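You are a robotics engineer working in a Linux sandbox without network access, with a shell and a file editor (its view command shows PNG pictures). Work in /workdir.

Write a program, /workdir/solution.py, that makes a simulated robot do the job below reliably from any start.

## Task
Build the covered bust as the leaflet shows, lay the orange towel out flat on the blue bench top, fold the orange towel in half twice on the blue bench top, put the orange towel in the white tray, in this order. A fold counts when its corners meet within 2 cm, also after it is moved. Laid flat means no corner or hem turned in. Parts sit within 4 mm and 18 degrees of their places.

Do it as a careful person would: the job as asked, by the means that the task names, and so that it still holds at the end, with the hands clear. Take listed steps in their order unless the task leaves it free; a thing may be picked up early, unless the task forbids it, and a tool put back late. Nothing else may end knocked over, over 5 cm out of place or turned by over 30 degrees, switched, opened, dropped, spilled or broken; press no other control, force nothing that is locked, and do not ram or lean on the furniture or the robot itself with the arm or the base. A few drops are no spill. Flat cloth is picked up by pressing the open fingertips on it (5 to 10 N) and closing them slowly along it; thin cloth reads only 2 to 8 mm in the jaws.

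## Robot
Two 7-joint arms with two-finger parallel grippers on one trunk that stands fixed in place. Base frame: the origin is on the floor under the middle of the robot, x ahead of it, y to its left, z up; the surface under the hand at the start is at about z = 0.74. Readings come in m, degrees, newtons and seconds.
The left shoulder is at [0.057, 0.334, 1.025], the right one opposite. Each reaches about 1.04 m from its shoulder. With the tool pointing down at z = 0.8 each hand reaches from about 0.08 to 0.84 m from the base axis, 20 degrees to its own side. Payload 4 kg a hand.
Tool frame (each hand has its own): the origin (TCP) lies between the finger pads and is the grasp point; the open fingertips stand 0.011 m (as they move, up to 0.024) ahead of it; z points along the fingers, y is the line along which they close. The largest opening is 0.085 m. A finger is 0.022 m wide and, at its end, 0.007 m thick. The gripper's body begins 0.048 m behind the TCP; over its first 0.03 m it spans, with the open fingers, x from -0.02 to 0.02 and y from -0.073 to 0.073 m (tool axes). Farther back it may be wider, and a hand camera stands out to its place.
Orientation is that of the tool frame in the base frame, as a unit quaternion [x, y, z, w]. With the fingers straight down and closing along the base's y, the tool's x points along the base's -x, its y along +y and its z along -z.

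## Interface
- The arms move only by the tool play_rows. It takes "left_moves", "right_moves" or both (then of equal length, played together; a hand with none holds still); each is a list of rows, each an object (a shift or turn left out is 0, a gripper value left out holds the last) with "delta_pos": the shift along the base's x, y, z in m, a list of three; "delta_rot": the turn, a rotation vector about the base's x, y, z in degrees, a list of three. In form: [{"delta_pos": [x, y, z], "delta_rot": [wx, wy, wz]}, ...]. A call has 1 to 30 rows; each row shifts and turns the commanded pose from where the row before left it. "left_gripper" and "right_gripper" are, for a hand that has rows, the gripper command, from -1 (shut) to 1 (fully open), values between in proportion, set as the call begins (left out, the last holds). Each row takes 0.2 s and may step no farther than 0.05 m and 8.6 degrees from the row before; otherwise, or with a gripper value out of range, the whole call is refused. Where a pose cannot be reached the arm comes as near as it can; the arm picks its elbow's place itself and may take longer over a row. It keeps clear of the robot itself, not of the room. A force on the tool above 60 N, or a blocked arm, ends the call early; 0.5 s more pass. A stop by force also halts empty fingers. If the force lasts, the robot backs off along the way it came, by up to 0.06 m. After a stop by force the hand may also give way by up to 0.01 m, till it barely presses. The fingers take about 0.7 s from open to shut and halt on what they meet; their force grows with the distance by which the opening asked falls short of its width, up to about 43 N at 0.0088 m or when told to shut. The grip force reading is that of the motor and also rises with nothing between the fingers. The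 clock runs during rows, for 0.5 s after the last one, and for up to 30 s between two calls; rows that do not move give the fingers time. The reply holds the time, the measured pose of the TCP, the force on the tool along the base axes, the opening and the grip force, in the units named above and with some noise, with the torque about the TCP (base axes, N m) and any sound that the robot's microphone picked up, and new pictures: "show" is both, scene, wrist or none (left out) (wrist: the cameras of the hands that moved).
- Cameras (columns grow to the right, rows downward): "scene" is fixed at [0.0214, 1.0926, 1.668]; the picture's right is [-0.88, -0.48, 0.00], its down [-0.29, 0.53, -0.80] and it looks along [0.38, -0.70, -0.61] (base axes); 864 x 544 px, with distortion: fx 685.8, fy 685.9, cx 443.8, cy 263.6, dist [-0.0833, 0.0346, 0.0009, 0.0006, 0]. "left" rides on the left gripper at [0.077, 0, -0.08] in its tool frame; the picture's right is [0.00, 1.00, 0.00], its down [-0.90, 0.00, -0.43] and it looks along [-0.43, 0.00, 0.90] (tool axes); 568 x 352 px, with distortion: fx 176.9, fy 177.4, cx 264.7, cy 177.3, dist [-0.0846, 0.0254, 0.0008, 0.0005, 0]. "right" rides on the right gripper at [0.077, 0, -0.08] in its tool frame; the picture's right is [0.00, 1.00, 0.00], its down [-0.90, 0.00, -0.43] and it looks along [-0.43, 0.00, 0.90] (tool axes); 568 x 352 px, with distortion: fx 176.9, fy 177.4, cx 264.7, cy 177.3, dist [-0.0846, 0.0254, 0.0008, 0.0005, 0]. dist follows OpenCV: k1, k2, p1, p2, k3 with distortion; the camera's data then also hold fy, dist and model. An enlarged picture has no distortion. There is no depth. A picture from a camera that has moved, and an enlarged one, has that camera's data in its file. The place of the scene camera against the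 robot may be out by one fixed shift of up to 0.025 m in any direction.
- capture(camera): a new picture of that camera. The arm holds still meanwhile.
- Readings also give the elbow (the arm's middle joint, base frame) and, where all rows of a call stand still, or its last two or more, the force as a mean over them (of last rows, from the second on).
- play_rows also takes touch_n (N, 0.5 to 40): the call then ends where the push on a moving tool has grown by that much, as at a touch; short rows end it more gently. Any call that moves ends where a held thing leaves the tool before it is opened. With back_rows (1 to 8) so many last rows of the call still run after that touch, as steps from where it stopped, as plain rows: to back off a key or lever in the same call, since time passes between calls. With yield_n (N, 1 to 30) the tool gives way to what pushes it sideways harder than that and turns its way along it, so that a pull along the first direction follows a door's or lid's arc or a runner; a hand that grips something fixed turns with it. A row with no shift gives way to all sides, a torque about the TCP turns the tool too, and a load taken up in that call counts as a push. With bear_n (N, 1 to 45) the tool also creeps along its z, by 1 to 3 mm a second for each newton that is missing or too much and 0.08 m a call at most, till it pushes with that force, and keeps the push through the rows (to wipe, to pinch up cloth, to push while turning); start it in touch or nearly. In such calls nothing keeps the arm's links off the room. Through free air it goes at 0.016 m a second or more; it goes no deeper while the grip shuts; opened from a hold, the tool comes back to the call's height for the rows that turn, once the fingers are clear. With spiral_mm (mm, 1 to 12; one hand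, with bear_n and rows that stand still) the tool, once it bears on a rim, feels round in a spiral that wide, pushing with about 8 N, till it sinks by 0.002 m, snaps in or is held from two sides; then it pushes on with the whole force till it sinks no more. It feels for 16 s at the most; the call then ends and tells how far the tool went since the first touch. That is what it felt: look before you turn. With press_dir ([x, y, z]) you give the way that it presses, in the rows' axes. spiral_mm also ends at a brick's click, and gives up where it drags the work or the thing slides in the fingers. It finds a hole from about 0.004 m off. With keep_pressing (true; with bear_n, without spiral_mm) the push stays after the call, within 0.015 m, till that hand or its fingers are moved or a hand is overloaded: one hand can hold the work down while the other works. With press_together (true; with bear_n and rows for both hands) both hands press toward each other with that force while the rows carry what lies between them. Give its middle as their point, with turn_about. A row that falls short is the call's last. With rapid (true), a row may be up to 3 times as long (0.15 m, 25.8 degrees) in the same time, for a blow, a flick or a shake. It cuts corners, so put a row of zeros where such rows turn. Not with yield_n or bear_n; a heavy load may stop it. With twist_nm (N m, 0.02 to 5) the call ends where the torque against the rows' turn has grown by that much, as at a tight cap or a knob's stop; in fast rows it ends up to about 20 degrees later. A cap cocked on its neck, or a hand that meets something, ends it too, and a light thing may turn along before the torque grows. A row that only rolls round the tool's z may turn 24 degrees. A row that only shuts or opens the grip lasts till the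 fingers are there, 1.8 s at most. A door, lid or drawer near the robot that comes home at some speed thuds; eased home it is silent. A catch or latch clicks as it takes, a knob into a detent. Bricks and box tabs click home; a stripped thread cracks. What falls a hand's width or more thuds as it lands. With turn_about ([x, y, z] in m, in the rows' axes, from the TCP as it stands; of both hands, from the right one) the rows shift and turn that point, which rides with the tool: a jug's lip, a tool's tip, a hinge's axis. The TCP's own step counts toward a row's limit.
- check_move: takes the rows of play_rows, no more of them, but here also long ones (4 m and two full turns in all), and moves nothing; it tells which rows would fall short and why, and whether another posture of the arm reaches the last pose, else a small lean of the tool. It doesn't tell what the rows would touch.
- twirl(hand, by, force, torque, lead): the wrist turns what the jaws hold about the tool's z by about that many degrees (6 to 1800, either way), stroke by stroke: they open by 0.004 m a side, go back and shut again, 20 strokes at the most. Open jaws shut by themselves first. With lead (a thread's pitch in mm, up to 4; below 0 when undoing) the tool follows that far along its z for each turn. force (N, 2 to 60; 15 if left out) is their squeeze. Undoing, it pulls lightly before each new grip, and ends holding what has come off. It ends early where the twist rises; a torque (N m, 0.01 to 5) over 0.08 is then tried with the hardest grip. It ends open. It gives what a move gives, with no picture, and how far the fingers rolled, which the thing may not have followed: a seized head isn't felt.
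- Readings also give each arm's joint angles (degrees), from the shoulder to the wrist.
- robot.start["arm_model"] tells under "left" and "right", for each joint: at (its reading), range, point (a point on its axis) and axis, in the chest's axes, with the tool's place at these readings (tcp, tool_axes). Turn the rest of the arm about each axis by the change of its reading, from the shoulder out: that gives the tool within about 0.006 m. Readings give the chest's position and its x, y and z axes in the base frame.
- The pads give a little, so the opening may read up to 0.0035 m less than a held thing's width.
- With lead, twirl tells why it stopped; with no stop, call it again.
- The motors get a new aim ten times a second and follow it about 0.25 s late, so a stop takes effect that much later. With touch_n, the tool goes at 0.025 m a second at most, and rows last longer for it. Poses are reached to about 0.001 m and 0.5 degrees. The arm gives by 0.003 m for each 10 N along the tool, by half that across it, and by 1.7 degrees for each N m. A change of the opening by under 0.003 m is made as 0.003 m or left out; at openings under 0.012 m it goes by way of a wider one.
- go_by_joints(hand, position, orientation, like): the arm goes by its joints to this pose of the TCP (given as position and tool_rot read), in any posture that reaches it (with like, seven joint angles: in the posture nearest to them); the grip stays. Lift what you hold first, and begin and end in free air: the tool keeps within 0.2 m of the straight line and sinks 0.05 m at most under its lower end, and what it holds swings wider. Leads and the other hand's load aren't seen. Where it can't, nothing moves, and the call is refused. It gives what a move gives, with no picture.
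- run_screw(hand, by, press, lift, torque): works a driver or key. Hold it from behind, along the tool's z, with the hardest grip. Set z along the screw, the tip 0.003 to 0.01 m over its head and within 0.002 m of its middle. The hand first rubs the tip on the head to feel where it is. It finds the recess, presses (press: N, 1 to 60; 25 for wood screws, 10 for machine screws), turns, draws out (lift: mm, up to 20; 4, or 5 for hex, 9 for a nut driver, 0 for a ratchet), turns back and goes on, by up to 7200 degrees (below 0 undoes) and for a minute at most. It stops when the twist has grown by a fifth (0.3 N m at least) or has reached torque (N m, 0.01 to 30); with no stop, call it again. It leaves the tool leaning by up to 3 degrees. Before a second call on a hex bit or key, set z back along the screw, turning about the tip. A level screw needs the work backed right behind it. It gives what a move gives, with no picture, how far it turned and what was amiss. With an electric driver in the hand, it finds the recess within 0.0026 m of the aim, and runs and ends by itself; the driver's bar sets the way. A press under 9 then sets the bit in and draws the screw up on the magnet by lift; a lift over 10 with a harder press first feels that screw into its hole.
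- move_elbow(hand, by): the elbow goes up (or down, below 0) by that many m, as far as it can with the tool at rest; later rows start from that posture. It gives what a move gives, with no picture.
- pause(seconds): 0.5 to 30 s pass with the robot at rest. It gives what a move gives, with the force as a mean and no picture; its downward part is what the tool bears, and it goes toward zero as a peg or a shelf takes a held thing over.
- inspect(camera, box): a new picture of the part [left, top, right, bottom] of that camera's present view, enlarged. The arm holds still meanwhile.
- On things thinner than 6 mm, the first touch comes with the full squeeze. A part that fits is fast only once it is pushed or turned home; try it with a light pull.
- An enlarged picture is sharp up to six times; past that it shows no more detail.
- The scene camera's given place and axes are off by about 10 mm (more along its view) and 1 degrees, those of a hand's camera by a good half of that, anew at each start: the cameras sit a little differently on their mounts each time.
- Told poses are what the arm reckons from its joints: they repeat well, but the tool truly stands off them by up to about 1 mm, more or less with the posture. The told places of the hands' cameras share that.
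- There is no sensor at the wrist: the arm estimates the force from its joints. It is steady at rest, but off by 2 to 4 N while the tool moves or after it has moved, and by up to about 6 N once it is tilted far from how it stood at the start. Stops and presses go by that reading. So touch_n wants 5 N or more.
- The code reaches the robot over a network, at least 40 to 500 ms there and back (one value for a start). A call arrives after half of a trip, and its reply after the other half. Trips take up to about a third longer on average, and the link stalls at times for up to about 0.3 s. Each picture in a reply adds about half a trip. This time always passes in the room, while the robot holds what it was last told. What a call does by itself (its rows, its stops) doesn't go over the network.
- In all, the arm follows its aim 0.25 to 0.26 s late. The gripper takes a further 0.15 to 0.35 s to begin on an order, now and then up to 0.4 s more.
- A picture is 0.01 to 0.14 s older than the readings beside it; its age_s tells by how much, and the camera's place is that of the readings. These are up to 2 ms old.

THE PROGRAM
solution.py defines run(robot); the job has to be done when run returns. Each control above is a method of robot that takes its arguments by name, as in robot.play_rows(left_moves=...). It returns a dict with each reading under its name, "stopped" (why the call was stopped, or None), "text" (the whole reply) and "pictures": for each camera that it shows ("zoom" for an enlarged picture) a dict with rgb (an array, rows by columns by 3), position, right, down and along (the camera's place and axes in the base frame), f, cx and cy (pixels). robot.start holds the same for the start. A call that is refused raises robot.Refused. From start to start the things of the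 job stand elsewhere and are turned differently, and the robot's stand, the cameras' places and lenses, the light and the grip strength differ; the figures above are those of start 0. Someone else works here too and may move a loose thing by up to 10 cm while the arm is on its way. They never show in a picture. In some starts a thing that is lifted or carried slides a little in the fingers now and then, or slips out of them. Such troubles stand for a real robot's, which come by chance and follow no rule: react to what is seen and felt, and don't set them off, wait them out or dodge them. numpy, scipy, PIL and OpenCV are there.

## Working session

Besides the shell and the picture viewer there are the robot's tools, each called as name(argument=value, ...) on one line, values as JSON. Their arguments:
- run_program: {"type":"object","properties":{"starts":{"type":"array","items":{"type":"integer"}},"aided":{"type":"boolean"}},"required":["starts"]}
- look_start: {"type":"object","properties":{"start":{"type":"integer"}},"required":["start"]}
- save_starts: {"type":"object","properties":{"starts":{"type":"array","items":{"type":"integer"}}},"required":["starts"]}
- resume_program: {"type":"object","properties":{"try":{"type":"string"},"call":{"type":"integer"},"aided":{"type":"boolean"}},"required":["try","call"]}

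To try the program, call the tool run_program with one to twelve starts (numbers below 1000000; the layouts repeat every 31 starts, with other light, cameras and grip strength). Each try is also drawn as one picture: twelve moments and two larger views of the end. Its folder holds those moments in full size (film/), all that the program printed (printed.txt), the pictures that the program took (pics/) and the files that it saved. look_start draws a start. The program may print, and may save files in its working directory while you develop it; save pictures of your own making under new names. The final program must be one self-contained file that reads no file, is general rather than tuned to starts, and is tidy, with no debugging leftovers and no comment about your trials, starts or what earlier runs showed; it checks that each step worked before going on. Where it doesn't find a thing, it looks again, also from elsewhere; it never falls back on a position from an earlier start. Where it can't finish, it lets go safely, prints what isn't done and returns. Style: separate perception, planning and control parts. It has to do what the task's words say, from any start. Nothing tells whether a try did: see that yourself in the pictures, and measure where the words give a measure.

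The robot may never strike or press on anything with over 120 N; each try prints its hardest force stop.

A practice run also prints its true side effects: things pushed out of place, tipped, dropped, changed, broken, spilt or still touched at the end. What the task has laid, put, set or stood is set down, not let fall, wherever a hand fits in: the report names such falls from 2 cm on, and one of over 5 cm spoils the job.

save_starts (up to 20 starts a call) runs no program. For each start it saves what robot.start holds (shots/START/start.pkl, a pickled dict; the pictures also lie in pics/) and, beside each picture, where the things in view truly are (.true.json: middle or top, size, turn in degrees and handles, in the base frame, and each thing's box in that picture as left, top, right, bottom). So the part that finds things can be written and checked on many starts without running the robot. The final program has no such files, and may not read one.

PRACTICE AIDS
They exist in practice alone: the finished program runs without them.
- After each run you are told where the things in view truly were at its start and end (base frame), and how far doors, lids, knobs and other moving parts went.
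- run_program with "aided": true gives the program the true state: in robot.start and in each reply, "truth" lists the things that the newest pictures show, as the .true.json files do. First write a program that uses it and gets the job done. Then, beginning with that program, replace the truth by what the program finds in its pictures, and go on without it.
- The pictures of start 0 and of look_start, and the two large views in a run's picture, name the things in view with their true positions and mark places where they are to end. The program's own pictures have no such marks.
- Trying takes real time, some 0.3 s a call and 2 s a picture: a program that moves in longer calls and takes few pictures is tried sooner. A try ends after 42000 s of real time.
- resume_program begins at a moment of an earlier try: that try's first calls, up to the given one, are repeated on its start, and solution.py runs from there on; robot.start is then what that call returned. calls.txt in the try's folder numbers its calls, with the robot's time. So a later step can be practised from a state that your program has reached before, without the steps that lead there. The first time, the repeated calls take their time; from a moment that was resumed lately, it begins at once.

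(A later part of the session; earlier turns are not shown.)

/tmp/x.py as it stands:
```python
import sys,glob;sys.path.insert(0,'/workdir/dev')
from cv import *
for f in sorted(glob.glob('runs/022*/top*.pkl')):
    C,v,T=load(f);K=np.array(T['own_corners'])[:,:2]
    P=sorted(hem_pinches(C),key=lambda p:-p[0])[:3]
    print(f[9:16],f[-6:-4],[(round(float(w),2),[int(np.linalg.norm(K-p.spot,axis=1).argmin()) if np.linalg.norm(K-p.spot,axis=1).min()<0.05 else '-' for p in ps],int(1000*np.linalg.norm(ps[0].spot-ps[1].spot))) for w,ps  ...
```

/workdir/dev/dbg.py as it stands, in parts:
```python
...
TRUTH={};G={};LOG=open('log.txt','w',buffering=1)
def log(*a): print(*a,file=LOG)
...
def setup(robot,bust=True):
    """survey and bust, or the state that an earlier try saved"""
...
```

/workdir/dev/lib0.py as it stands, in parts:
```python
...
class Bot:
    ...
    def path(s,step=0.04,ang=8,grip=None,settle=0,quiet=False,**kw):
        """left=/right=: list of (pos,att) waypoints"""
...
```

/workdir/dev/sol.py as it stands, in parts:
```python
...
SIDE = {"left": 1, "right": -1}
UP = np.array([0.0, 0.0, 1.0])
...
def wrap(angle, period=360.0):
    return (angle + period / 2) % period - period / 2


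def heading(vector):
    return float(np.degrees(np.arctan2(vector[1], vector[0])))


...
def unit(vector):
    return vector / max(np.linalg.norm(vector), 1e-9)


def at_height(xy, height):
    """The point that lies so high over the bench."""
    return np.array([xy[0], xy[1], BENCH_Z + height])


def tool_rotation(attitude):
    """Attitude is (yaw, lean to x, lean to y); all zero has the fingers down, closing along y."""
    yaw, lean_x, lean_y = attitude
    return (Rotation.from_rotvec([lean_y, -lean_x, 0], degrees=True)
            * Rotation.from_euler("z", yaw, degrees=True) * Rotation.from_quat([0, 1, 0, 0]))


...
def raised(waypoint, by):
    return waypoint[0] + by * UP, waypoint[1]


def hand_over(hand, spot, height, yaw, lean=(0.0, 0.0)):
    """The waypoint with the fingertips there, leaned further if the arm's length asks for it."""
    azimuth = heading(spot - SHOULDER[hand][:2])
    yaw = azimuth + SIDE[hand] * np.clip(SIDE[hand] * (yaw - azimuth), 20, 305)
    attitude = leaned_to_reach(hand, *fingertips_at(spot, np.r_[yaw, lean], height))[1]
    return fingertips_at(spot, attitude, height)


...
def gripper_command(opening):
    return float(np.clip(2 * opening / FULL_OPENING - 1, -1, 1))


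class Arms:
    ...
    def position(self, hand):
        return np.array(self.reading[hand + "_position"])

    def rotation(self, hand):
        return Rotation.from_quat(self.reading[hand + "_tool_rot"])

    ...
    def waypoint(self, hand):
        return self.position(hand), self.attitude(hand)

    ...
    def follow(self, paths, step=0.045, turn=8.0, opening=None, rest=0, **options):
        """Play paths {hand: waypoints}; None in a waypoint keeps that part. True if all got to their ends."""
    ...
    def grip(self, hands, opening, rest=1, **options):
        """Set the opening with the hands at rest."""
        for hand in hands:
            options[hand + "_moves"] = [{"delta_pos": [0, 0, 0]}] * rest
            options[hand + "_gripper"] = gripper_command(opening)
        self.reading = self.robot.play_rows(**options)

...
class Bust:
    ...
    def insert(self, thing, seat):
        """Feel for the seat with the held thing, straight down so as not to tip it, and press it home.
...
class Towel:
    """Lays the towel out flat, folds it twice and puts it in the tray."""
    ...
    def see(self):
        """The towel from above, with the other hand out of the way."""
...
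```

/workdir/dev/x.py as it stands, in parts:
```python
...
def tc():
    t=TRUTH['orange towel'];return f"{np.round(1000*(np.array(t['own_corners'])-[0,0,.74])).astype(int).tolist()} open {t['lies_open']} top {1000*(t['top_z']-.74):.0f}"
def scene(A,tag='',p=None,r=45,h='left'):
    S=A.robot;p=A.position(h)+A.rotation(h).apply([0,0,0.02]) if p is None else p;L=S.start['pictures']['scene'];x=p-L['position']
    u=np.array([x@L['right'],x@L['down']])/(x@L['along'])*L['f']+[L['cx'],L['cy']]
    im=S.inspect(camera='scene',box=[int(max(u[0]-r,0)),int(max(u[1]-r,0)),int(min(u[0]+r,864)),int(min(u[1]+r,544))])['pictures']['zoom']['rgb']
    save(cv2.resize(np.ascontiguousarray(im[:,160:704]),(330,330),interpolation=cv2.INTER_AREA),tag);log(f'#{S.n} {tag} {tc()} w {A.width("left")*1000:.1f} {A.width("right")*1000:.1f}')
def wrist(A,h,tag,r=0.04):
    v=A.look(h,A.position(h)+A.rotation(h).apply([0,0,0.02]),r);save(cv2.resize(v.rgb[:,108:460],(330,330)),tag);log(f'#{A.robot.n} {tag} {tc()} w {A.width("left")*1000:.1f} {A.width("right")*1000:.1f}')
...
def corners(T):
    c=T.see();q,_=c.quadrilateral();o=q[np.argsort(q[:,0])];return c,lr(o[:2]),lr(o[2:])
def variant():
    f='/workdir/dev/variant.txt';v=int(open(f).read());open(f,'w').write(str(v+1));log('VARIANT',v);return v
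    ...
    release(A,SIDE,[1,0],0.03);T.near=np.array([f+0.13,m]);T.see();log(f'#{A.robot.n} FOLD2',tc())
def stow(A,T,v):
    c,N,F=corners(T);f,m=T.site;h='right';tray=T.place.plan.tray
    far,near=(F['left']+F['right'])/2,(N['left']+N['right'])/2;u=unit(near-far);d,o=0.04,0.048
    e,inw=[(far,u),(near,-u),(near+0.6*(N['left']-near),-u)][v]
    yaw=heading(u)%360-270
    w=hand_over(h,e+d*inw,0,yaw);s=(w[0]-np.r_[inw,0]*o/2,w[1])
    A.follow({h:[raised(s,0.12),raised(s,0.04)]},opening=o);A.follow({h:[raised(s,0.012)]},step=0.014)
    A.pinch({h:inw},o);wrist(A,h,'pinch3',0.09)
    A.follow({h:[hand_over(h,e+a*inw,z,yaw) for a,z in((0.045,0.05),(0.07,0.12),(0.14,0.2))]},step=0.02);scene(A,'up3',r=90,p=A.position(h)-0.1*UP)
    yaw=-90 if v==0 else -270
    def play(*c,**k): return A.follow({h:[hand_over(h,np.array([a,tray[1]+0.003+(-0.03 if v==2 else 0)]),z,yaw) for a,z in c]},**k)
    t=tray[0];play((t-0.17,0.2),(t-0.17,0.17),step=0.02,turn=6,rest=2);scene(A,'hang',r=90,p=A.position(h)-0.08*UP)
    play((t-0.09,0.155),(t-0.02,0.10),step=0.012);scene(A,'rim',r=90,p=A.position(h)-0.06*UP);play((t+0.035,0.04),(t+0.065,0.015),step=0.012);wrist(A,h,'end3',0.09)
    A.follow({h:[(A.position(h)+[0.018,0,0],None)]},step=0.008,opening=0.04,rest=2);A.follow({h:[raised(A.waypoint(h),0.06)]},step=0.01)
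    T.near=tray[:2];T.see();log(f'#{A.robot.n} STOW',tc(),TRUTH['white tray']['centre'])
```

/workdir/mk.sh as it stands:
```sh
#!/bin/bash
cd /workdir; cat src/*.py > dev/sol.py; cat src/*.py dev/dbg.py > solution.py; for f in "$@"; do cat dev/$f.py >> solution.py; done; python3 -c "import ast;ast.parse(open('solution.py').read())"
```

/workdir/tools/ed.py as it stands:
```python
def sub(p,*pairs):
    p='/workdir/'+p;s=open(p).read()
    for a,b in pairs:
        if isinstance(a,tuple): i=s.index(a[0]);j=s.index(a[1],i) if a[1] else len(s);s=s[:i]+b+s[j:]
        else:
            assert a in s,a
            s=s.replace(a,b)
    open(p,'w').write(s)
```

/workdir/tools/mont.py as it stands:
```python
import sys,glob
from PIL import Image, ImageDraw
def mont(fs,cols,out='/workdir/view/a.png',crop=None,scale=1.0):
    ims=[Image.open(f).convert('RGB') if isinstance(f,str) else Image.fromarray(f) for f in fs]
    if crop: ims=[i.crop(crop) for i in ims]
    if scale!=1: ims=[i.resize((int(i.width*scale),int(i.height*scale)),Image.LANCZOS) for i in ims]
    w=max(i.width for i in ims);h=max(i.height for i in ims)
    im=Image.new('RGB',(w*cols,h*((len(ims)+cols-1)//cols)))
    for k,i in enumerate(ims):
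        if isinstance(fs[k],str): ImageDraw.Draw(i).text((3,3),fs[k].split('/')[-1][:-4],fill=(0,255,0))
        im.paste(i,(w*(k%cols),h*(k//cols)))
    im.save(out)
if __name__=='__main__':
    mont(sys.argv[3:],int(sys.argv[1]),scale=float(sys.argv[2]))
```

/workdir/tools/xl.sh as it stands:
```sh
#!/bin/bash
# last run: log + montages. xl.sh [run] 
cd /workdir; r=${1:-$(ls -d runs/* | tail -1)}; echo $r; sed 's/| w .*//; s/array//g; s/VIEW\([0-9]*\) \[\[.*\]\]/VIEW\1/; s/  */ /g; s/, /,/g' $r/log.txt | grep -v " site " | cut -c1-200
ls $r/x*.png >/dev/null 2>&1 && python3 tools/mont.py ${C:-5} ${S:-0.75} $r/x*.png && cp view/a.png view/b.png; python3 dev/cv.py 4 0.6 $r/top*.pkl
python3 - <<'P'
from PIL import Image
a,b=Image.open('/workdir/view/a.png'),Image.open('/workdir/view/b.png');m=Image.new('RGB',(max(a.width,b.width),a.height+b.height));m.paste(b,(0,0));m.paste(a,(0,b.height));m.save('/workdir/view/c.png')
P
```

resume_program(try="runs/034_start3", call=257, aided=true)

```text
start 3: the program ran to its end; ended at 458 s after 27 calls; force stops 0; side effects: none; picture: runs/036_start3/film.png
truly, at the start (base frame, m): walnut plinth middle [0.504, 0.395, 0.761], turned -114.0 degrees; grey bust neck middle [0.469, 0.294, 0.772], turned 137.0 degrees; grey bust head middle [0.494, 0.187, 0.773], turned 116.0 degrees; clear dust cover middle [0.636, 0.362, 0.825], turned -97.0 degrees; orange towel middle [0.568, -0.152, 0.757], its own corners [[0.524, -0.119, 0.741], [0.623, -0.063, 0.752], [0.652, -0.154, 0.789], [0.509, -0.29, 0.741]], 34% lying open; blue bench top top [0.72, -0.1, 0.74], turned -90.0 degrees; white tray top [0.56, -0.47, 0.744], turned -90.0 degrees; bust stand middle [0.665, 0.19, 0.757], turned -90.0 degrees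; white tray middle [0.56, -0.47, 0.755], turned -90.0 degrees; leaflet middle [0.859, -0.215, 0.873], turned -96.0 degrees
truly, at the end (base frame, m): walnut plinth middle [0.665, 0.168, 0.781], turned -90.0 degrees; grey bust neck middle [0.664, 0.174, 0.814], turned -90.0 degrees; grey bust head middle [0.664, 0.2, 0.863], turned -90.0 degrees; clear dust cover middle [0.666, 0.19, 0.839], turned -97.0 degrees; orange towel middle [0.499, -0.401, 0.759], its own corners [[0.543, -0.282, 0.741], [0.533, -0.277, 0.748], [0.432, -0.433, 0.769], [0.639, -0.534, 0.745]], 32% lying open; blue bench top top [0.72, -0.1, 0.74], turned -90.0 degrees; white tray top [0.56, -0.476, 0.744], turned -89.0 degrees; white tray middle [0.56, -0.476, 0.755], turned -89.0 degrees
```

resume_program(try="runs/034_start3", call=257, aided=true)

```text
start 3: the program ran to its end; ended at 458 s after 27 calls; force stops 0; side effects: none; picture: runs/037_start3/film.png
truly, at the start (base frame, m): walnut plinth middle [0.504, 0.395, 0.761], turned -114.0 degrees; grey bust neck middle [0.469, 0.294, 0.772], turned 137.0 degrees; grey bust head middle [0.494, 0.187, 0.773], turned 116.0 degrees; clear dust cover middle [0.636, 0.362, 0.825], turned -97.0 degrees; orange towel middle [0.568, -0.152, 0.757], its own corners [[0.524, -0.119, 0.741], [0.623, -0.063, 0.752], [0.652, -0.154, 0.789], [0.509, -0.29, 0.741]], 34% lying open; blue bench top top [0.72, -0.1, 0.74], turned -90.0 degrees; white tray top [0.56, -0.47, 0.744], turned -90.0 degrees; bust stand middle [0.665, 0.19, 0.757], turned -90.0 degrees; white tray middle [0.56, -0.47, 0.755], turned -90.0 degrees; leaflet middle [0.859, -0.215, 0.873], turned -96.0 degrees
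truly, at the end (base frame, m): walnut plinth middle [0.665, 0.168, 0.781], turned -90.0 degrees; grey bust neck middle [0.664, 0.174, 0.814], turned -90.0 degrees; grey bust head middle [0.664, 0.2, 0.863], turned -90.0 degrees; clear dust cover middle [0.666, 0.19, 0.839], turned -97.0 degrees; orange towel middle [0.518, -0.434, 0.758], its own corners [[0.533, -0.299, 0.741], [0.427, -0.316, 0.748], [0.652, -0.53, 0.748], [0.658, -0.523, 0.745]], 35% lying open; blue bench top top [0.72, -0.1, 0.74], turned -90.0 degrees; white tray top [0.56, -0.476, 0.744], turned -89.0 degrees; white tray middle [0.56, -0.476, 0.755], turned -89.0 degrees
```

```bash
cd /workdir; R=$(ls -d runs/* | tail -3); for r in $R; do tools/xl.sh $r | grep -v "VIEW1"; python3 dev/cv.py 1 0.66 $(ls $r/top*.pkl | tail -1); cp view/a.png $r/x09.png; done; python3 tools/mont.py 6 0.66 $(for r in $R; do ls $r/x*.png; done)
```

```text
runs/035_start3
VARIANT 0
#14 pinch3 [[427,-56,1],[419,-64,1],[417,-52,3],[429,-48,6]] open 0.25 top 36 w 85.2 4.8
#16 up3 [[505,-58,23],[489,-65,22],[477,-58,22],[470,-38,56]] open 0.08 top 219 w 85.2 4.4
#18 hang [[445,-409,5],[407,-424,1],[390,-411,1],[396,-397,27]] open 0.11 top 192 w 85.2 4.4
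#20 rim [[502,-411,5],[431,-421,5],[429,-410,7],[458,-393,7]] open 0.17 top 118 w 85.2 4.4
#22 end3 [[525,-414,5],[456,-426,5],[454,-414,7],[481,-397,7]] open 0.24 top 49 w 85.2 4.8
#26 t455 VIEW2 open 0.27 top 0.789 area 0.29 whole True misfit 20 sides [141.9 202.9 154.1 205.5]
#26 STOW [[529,-414,5],[459,-426,5],[458,-414,7],[485,-397,7]] open 0.27 top 49 [0.56,-0.476,0.755]
runs/036_start3
VARIANT 1
#14 pinch3 [[442,-59,1],[435,-69,1],[432,-56,3],[444,-76,16]] open 0.25 top 31 w 85.2 2.0
#16 up3 [[442,-58,1],[434,-66,1],[444,-121,26],[571,-74,211]] open 0.22 top 217 w 85.2 2.0
#19 hang [[551,-302,1],[540,-292,17],[370,-388,4],[369,-513,175]] open 0.32 top 191 w 85.2 2.0
#21 rim [[551,-302,1],[540,-293,18],[378,-409,15],[521,-517,106]] open 0.32 top 119 w 85.2 2.0
#23 end3 [[543,-282,1],[533,-278,8],[433,-432,31],[632,-525,25]] open 0.31 top 54 w 85.2 2.0
#27 t458 VIEW2 open 0.32 top 0.799 area 0.33 whole True misfit 35 sides [127. 156.2 248.6 303.1]
#27 STOW [[543,-282,1],[533,-277,8],[432,-433,29],[639,-534,5]] open 0.32 top 59 [0.56,-0.476,0.755]
runs/037_start3
VARIANT 2
#14 pinch3 [[443,-54,1],[435,-61,2],[463,-53,9],[462,-54,11]] open 0.25 top 23 w 85.2 3.6
#16 up3 [[420,-63,1],[415,-72,1],[564,-56,200],[563,-57,201]] open 0.23 top 213 w 85.2 3.6
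#19 hang [[549,-335,3],[469,-287,3],[391,-525,172],[392,-528,175]] open 0.29 top 186 w 85.2 3.6
#21 rim [[543,-329,1],[442,-290,6],[543,-526,102],[544,-529,104]] open 0.29 top 115 w 85.2 3.6
#23 end3 [[534,-300,1],[427,-313,7],[629,-526,18],[630,-529,21]] open 0.33 top 48 w 85.2 3.6
#27 t458 VIEW2 open 0.35 top 0.783 area 0.37 whole True misfit 61 sides [185.9 293.2 105.7 324.2]
#27 STOW [[533,-299,1],[427,-316,8],[652,-530,8],[658,-523,5]] open 0.35 top 43 [0.56,-0.476,0.755]
```

View /workdir/view/a.png

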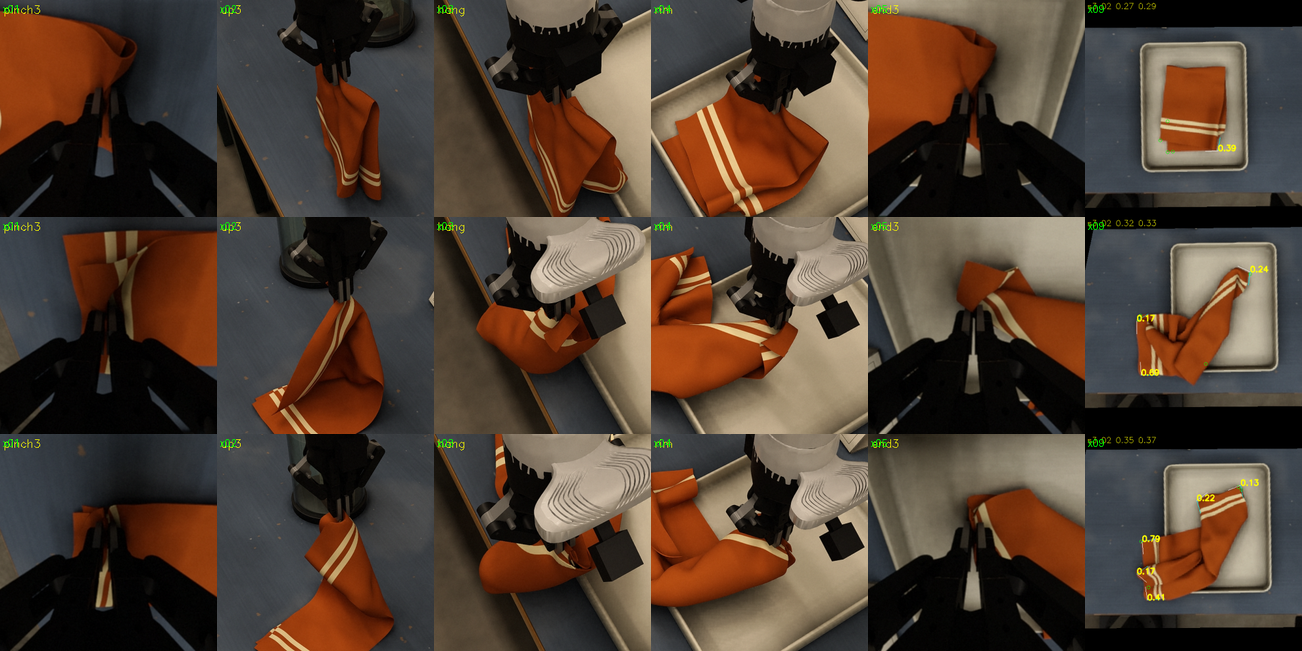

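```bash
cd /workdir
python3 - <<'E'
import sys;sys.path.insert(0,'tools')
from ed import sub
sub('dev/x.py',(("def stow(A,T,v):",None),'''def tipoff(o): return np.interp(o,[0,0.02,0.04,0.06,0.085],[0.0238,0.0232,0.0215,0.018,0.011])
def stow(A,T,v):
    c,N,F=corners(T);f,m=T.site;h='right';tray=T.place.plan.tray
    e,near=(F['left']+F['right'])/2,(N['left']+N['right'])/2;inw=unit(near-e)
    o,leans,force=[(0.072,(4,4,5,7,10,12,12),7),(0.05,(6,7,9,13,16,16),7),(0.08,(3,3,3,3,3,3,3),10)][v];d=o-0.006
    yaw=heading(inw)%360-270;n=len(leans)-1
    def pose(k,z=0.004):
        op=o*(1-k/n);att=np.r_[yaw,leans[k]*inw];R=tool_rotation(att);y=R.apply([0,1,0]);y*=np.sign(y[:2]@inw)
        return at_height(e+d*inw,z)-y*op/2-R.apply(UP)*tipoff(op),att
    A.follow({h:[raised(pose(0),0.12),raised(pose(0),0.04)]},opening=o);A.follow({h:[raised(pose(0),0.006)]},step=0.014)
    pr=dict(bear_n=force,press_dir=[0,0,-1]);A.grip([h],o,rest=5,**pr);log('z',1000*(A.position(h)-pose(0)[0]),A.reading['right_torque'])
    for k in range(1,n+1):
        dp=pose(k)[0]-pose(k-1)[0];dr=(tool_rotation(pose(k)[1])*tool_rotation(pose(k-1)[1]).inv()).as_rotvec(degrees=True)
        A.reading=A.robot.play_rows(right_moves=[{'delta_pos':[dp[0],dp[1],0],'delta_rot':dr.tolist()},{'delta_pos':[0,0,0]}],right_gripper=gripper_command(o*(1-k/n)),**pr)
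        if k in(n//2,n): wrist(A,h,f'k{k}',0.09);log('z',1000*(A.position(h)-pose(k)[0]),A.reading['right_torque'])
    A.follow({h:[hand_over(h,e+a*inw,z,yaw) for a,z in((d+0.005,0.05),(d+0.03,0.11),(0.15,0.2))]},step=0.02);scene(A,'up3',r=90,p=A.position(h)-0.1*UP)
    def play(*c,**k): return A.follow({h:[hand_over(h,np.array([a,tray[1]+0.003]),z,-90) for a,z in c]},**k)
    L=0.1875-d;t=tray[0];play((f-0.04,0.2),(f-0.04,L-0.02),step=0.02,turn=6,rest=2);scene(A,'hang',r=90,p=A.position(h)-0.08*UP)
    play((f+0.04,0.08),(t+0.0,0.055),(t+0.095-d,0.015),step=0.012);wrist(A,h,'end3',0.09)
    A.follow({h:[(A.position(h)+[0.03,0,0],None)]},step=0.008,opening=0.06,rest=2);A.follow({h:[raised(A.waypoint(h),0.06)]},step=0.01)
    T.near=tray[:2];T.see();log(f'#{A.robot.n} STOW',tc(),TRUTH['white tray']['centre'])
'''))
E
./mk.sh x e5; echo 0 > dev/variant.txt; cat > tools/xs.sh <<'E'
#!/bin/bash
# last N runs side by side: xs.sh N cols
cd /workdir; R=$(ls -d runs/* | tail -$1); for r in $R; do tools/xl.sh $r | grep -v "VIEW1"; python3 dev/cv.py 1 0.66 $(ls $r/top*.pkl | tail -1); cp view/a.png $r/x99.png; done; python3 tools/mont.py $2 ${3:-0.66} $(for r in $R; do ls $r/x*.png; done)
E
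chmod +x tools/xs.sh
```

```text
(no output)
```

resume_program(try="runs/034_start3", call=257, aided=true)

```text
start 3: the program ran to its end; ended at 459 s after 27 calls; force stops 0; side effects: none; picture: runs/038_start3/film.png
truly, at the start (base frame, m): walnut plinth middle [0.504, 0.395, 0.761], turned -114.0 degrees; grey bust neck middle [0.469, 0.294, 0.772], turned 137.0 degrees; grey bust head middle [0.494, 0.187, 0.773], turned 116.0 degrees; clear dust cover middle [0.636, 0.362, 0.825], turned -97.0 degrees; orange towel middle [0.568, -0.152, 0.757], its own corners [[0.524, -0.119, 0.741], [0.623, -0.063, 0.752], [0.652, -0.154, 0.789], [0.509, -0.29, 0.741]], 34% lying open; blue bench top top [0.72, -0.1, 0.74], turned -90.0 degrees; white tray top [0.56, -0.47, 0.744], turned -90.0 degrees; bust stand middle [0.665, 0.19, 0.757], turned -90.0 degrees; white tray middle [0.56, -0.47, 0.755], turned -90.0 degrees; leaflet middle [0.859, -0.215, 0.873], turned -96.0 degrees
truly, at the end (base frame, m): walnut plinth middle [0.665, 0.168, 0.781], turned -90.0 degrees; grey bust neck middle [0.664, 0.174, 0.814], turned -90.0 degrees; grey bust head middle [0.664, 0.2, 0.863], turned -90.0 degrees; clear dust cover middle [0.666, 0.19, 0.839], turned -97.0 degrees; orange towel middle [0.539, -0.469, 0.749], its own corners [[0.443, -0.405, 0.745], [0.451, -0.402, 0.746], [0.454, -0.401, 0.749], [0.466, -0.401, 0.751]], 25% lying open; blue bench top top [0.72, -0.1, 0.74], turned -90.0 degrees; white tray top [0.56, -0.476, 0.744], turned -89.0 degrees; white tray middle [0.56, -0.476, 0.755], turned -89.0 degrees
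```

resume_program(try="runs/034_start3", call=257, aided=true)

```text
start 3: the program ran to its end; ended at 456 s after 26 calls; force stops 0; side effects: none; picture: runs/039_start3/film.png
truly, at the start (base frame, m): walnut plinth middle [0.504, 0.395, 0.761], turned -114.0 degrees; grey bust neck middle [0.469, 0.294, 0.772], turned 137.0 degrees; grey bust head middle [0.494, 0.187, 0.773], turned 116.0 degrees; clear dust cover middle [0.636, 0.362, 0.825], turned -97.0 degrees; orange towel middle [0.568, -0.152, 0.757], its own corners [[0.524, -0.119, 0.741], [0.623, -0.063, 0.752], [0.652, -0.154, 0.789], [0.509, -0.29, 0.741]], 34% lying open; blue bench top top [0.72, -0.1, 0.74], turned -90.0 degrees; white tray top [0.56, -0.47, 0.744], turned -90.0 degrees; bust stand middle [0.665, 0.19, 0.757], turned -90.0 degrees; white tray middle [0.56, -0.47, 0.755], turned -90.0 degrees; leaflet middle [0.859, -0.215, 0.873], turned -96.0 degrees
truly, at the end (base frame, m): walnut plinth middle [0.665, 0.168, 0.781], turned -90.0 degrees; grey bust neck middle [0.664, 0.174, 0.814], turned -90.0 degrees; grey bust head middle [0.664, 0.2, 0.863], turned -90.0 degrees; clear dust cover middle [0.666, 0.19, 0.839], turned -97.0 degrees; orange towel middle [0.549, -0.475, 0.748], its own corners [[0.461, -0.401, 0.745], [0.46, -0.406, 0.746], [0.451, -0.425, 0.75], [0.464, -0.425, 0.752]], 27% lying open; blue bench top top [0.72, -0.1, 0.74], turned -90.0 degrees; white tray top [0.56, -0.476, 0.744], turned -89.0 degrees; white tray middle [0.56, -0.476, 0.755], turned -89.0 degrees
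```

```bash
cd /workdir; tools/xs.sh 2 6
```

```text
runs/038_start3
VARIANT 0
z [1.1 0.3 1.5] [0.26,-0.22,0.04]
#13 k3 [[434,-58,1],[427,-66,1],[425,-53,3],[434,-51,7]] open 0.26 top 30 w 85.2 36.0
z [ 5.9 -0.2 1.6] [0.26,-0.22,-0.03]
#17 k6 [[405,-58,1],[397,-66,1],[396,-54,3],[414,-53,8]] open 0.25 top 37 w 85.2 5.6
z [ 1.8 -1.4 0.1] [0.13,0.1,-0.21]
#19 up3 [[491,-61,24],[481,-63,33],[437,-55,44],[437,-55,59]] open 0.07 top 223 w 85.2 3.2
#21 hang [[347,-413,-70],[337,-416,-61],[298,-410,-50],[297,-410,-35]] open 0.07 top 130 w 85.2 3.2
#23 end3 [[436,-405,5],[443,-403,7],[447,-402,9],[459,-401,12]] open 0.23 top 45 w 85.2 3.2
#27 t459 VIEW2 open 0.25 top 0.772 area 0.28 whole True misfit 8 sides [150. 196.9 146.7 198.5]
#27 STOW [[443,-405,5],[451,-402,6],[454,-401,9],[466,-401,11]] open 0.25 top 32 [0.56,-0.476,0.755]
runs/039_start3
VARIANT 1
z [ 1.1 -0.7 2.3] [0.25,-0.23,0.02]
#12 k2 [[433,-58,1],[426,-66,1],[424,-53,3],[430,-51,7]] open 0.27 top 17 w 85.2 30.4
z [ 3. -0.9 2.4] [0.24,-0.36,-0.18]
#16 k5 [[420,-56,1],[412,-64,1],[410,-53,2],[421,-51,7]] open 0.25 top 26 w 85.2 4.4
z [ 1.9 -0.5 -1.6] [0.42,0.05,-0.1]
#18 up3 [[480,-64,23],[464,-72,21],[434,-86,24],[441,-97,37]] open 0.08 top 212 w 85.2 4.1
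#20 hang [[344,-413,-49],[331,-422,-51],[307,-441,-52],[313,-452,-37]] open 0.06 top 139 w 85.2 4.1
#22 end3 [[453,-400,5],[452,-405,6],[443,-424,10],[456,-424,12]] open 0.25 top 35 w 85.2 4.1
#26 t456 VIEW2 open 0.27 top 0.772 area 0.29 whole True misfit 17 sides [166.8 198.3 141. 203.1]
#26 STOW [[461,-401,5],[460,-406,6],[451,-425,10],[464,-425,12]] open 0.27 top 32 [0.56,-0.476,0.755]
```

View /workdir/view/a.png

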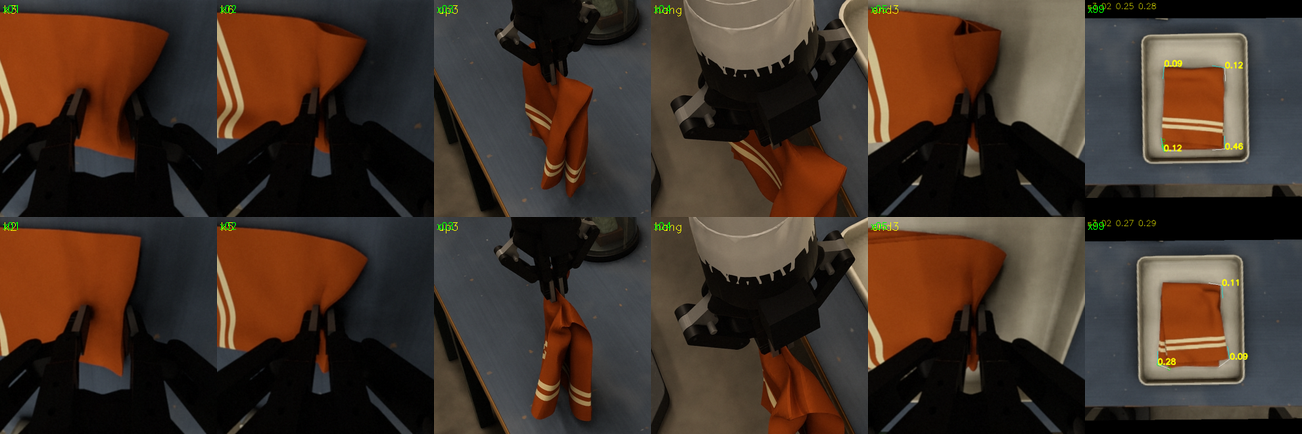

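```bash
cd /workdir; cat >> dev/x.py <<'E'
def stow2(A,T,v,crease=None):
    c,N,F=corners(T);log('STANDING',tc());f,m=T.site;h='right';tray=T.place.plan.tray
    e,near=(F['left']+F['right'])/2,(N['left']+N['right'])/2;inw=unit(near-e);yaw=heading(inw)%360-270
    log('edge',1000*e,1000*crease)
    w=hand_over(h,crease,0,yaw)
    A.follow({h:[raised(w,0.12),raised(w,0.06)]},opening=0.06);wrist(A,h,'above',0.1);A.follow({h:[raised(w,0.006)]},step=0.014)
    for o in(0.04,0.02,0): A.grip([h],o,rest=2)
    wrist(A,h,'regrasp',0.09);t=tray[0]
    if v==0:
        A.follow({h:[hand_over(h,crease+a*inw,z,yaw) for a,z in((0.005,0.05),(0.04,0.12),(0.12,0.2))]},step=0.02);scene(A,'up3',r=90,p=A.position(h)-0.1*UP)
        def play(*c,**k): return A.follow({h:[hand_over(h,np.array([a,tray[1]+0.003]),z,-90) for a,z in c]},**k)
        play((f-0.04,0.2),(f-0.04,0.12),step=0.02,turn=6,rest=2)
        play((f+0.04,0.07),(t+0.0,0.05),(t+0.075,0.015),step=0.012);out=[1,0]
    else:
        end=np.array([t,tray[1]-0.078]);L=np.linalg.norm(end-crease);way=unit(end-crease);th0=wrap(heading(-inw)-heading(way));P=[]
        for s in np.linspace(0,L,15)[1:]:
            p=crease+way*s;th=2*np.degrees(np.arctan(np.tan(np.radians(th0/2))*np.exp(-s/0.11)))
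            z=np.interp(p[1]-tray[1],[-0.078,0,0.06,0.15,0.2],[0.016,0.035,0.05,0.05,0.02])
            P.append(hand_over(h,p,z,heading(way)+th-90))
        A.follow({h:P[:8]},step=0.015);scene(A,'rim',r=90,p=A.position(h)-0.03*UP);A.follow({h:P[8:]},step=0.015);out=[0,-1]
    wrist(A,h,'end3',0.09);o=np.r_[out,0]
    A.follow({h:[(A.position(h)+o*0.008,None)]},step=0.008,opening=0.02,rest=2);A.follow({h:[(A.position(h)+o*0.012+0.03*UP,None),(A.position(h)+o*0.012+0.07*UP,None)]},step=0.01)
    T.near=tray[:2];T.see();log(f'#{A.robot.n} STOW',tc(),TRUTH['white tray']['centre'])
E
cat > dev/e5.py <<'E'
def run(robot):
    S,A,P=setup(robot);T=Towel(P);T.near=np.array([0.5,-0.13]);v=variant()
    A.follow({h:[(A.position(h)+[-0.004,0,-0.006],None)] for h in SIDE},step=0.005)
    crease=sum(A.position(h)+0.0238*A.rotation(h).apply(UP) for h in SIDE)[:2]/2
    A.grip(SIDE,0.018,rest=4);A.follow({h:[(A.position(h)-0.05*A.rotation(h).apply(UP),None)] for h in SIDE},step=0.008)
    scene(A,'free',r=80,p=at_height(crease,0))
    stow2(A,T,v,crease)
E
./mk.sh x e5; echo 0 > dev/variant.txt; sed -n 252,254p runs/034_start3/calls.txt
```

```text
252 408.3 s play_rows
253 408.4 s inspect
254 409.9 s play_rows
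```

resume_program(try="runs/034_start3", call=253, aided=true)

```text
start 3: the program ran to its end; ended at 458 s after 26 calls; force stops 0; side effects: none; picture: runs/040_start3/film.png
truly, at the start (base frame, m): walnut plinth middle [0.504, 0.395, 0.761], turned -114.0 degrees; grey bust neck middle [0.469, 0.294, 0.772], turned 137.0 degrees; grey bust head middle [0.494, 0.187, 0.773], turned 116.0 degrees; clear dust cover middle [0.636, 0.362, 0.825], turned -97.0 degrees; orange towel middle [0.568, -0.152, 0.757], its own corners [[0.524, -0.119, 0.741], [0.623, -0.063, 0.752], [0.652, -0.154, 0.789], [0.509, -0.29, 0.741]], 34% lying open; blue bench top top [0.72, -0.1, 0.74], turned -90.0 degrees; white tray top [0.56, -0.47, 0.744], turned -90.0 degrees; bust stand middle [0.665, 0.19, 0.757], turned -90.0 degrees; white tray middle [0.56, -0.47, 0.755], turned -90.0 degrees; leaflet middle [0.859, -0.215, 0.873], turned -96.0 degrees
truly, at the end (base frame, m): walnut plinth middle [0.665, 0.168, 0.781], turned -90.0 degrees; grey bust neck middle [0.664, 0.174, 0.814], turned -90.0 degrees; grey bust head middle [0.664, 0.2, 0.863], turned -90.0 degrees; clear dust cover middle [0.666, 0.19, 0.839], turned -97.0 degrees; orange towel middle [0.569, -0.462, 0.748], its own corners [[0.488, -0.381, 0.745], [0.482, -0.39, 0.745], [0.474, -0.407, 0.749], [0.486, -0.405, 0.752]], 28% lying open; blue bench top top [0.72, -0.1, 0.74], turned -90.0 degrees; white tray top [0.56, -0.476, 0.744], turned -89.0 degrees; white tray middle [0.56, -0.476, 0.755], turned -89.0 degrees
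```

resume_program(try="runs/034_start3", call=253, aided=true)

```text
start 3: the program ran to its end; ended at 447 s after 25 calls; force stops 0; side effects: none; picture: runs/041_start3/film.png
truly, at the start (base frame, m): walnut plinth middle [0.504, 0.395, 0.761], turned -114.0 degrees; grey bust neck middle [0.469, 0.294, 0.772], turned 137.0 degrees; grey bust head middle [0.494, 0.187, 0.773], turned 116.0 degrees; clear dust cover middle [0.636, 0.362, 0.825], turned -97.0 degrees; orange towel middle [0.568, -0.152, 0.757], its own corners [[0.524, -0.119, 0.741], [0.623, -0.063, 0.752], [0.652, -0.154, 0.789], [0.509, -0.29, 0.741]], 34% lying open; blue bench top top [0.72, -0.1, 0.74], turned -90.0 degrees; white tray top [0.56, -0.47, 0.744], turned -90.0 degrees; bust stand middle [0.665, 0.19, 0.757], turned -90.0 degrees; white tray middle [0.56, -0.47, 0.755], turned -90.0 degrees; leaflet middle [0.859, -0.215, 0.873], turned -96.0 degrees
truly, at the end (base frame, m): walnut plinth middle [0.665, 0.168, 0.781], turned -90.0 degrees; grey bust neck middle [0.664, 0.174, 0.814], turned -90.0 degrees; grey bust head middle [0.664, 0.2, 0.863], turned -90.0 degrees; clear dust cover middle [0.666, 0.19, 0.839], turned -97.0 degrees; orange towel middle [0.571, -0.483, 0.748], its own corners [[0.634, -0.391, 0.745], [0.626, -0.388, 0.746], [0.631, -0.386, 0.749], [0.634, -0.403, 0.752]], 26% lying open; blue bench top top [0.72, -0.1, 0.74], turned -90.0 degrees; white tray top [0.561, -0.477, 0.744], turned -89.0 degrees; white tray middle [0.561, -0.477, 0.755], turned -89.0 degrees
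```

```bash
cd /workdir; tools/xs.sh 2 6
```

```text
runs/040_start3
VARIANT 0
#8 free [[424,-60,1],[417,-69,1],[415,-56,3],[421,-54,7]] open 0.26 top 18 w 18.0 18.4
STANDING [[424,-60,1],[417,-69,1],[415,-56,3],[421,-54,7]] open 0.26 top 18
edge [ 606. -119.8] [ 582.9 -129.3]
#12 above [[424,-60,1],[417,-69,1],[415,-56,3],[421,-54,7]] open 0.26 top 18 w 85.2 60.0
#17 regrasp [[424,-61,1],[417,-69,1],[414,-61,4],[427,-58,8]] open 0.24 top 31 w 85.2 2.7
#19 up3 [[489,-39,40],[475,-53,32],[464,-70,27],[460,-72,43]] open 0.08 top 225 w 85.2 2.7
#22 end3 [[484,-381,5],[477,-390,5],[469,-406,9],[481,-404,12]] open 0.26 top 41 w 85.2 2.7
#26 t457 VIEW2 open 0.28 top 0.766 area 0.30 whole True misfit 15 sides [170.5 197.9 140.5 207.5]
#26 STOW [[488,-381,5],[482,-390,5],[474,-407,9],[486,-405,12]] open 0.28 top 26 [0.56,-0.476,0.755]
runs/041_start3
VARIANT 1
#8 free [[424,-60,1],[417,-69,1],[415,-56,3],[421,-54,7]] open 0.26 top 18 w 18.0 18.4
STANDING [[424,-60,1],[417,-69,1],[415,-56,3],[421,-54,7]] open 0.26 top 18
edge [ 606. -120.] [ 582.9 -129.4]
#12 above [[424,-60,1],[417,-69,1],[415,-56,3],[421,-54,7]] open 0.26 top 18 w 85.2 60.0
#17 regrasp [[424,-61,1],[416,-69,1],[413,-60,4],[427,-58,8]] open 0.25 top 25 w 85.2 4.1
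#19 rim [[607,-211,1],[598,-206,1],[606,-202,4],[611,-217,8]] open 0.23 top 64 w 85.2 3.6
#21 end3 [[633,-388,5],[626,-385,6],[631,-382,9],[634,-399,12]] open 0.24 top 33 w 85.2 3.6
#25 t447 VIEW2 open 0.26 top 0.768 area 0.28 whole True misfit 6 sides [149.6 192.4 145.9 202.5]
#25 STOW [[634,-391,5],[626,-388,6],[631,-386,9],[634,-403,12]] open 0.26 top 28 [0.561,-0.477,0.755]
```

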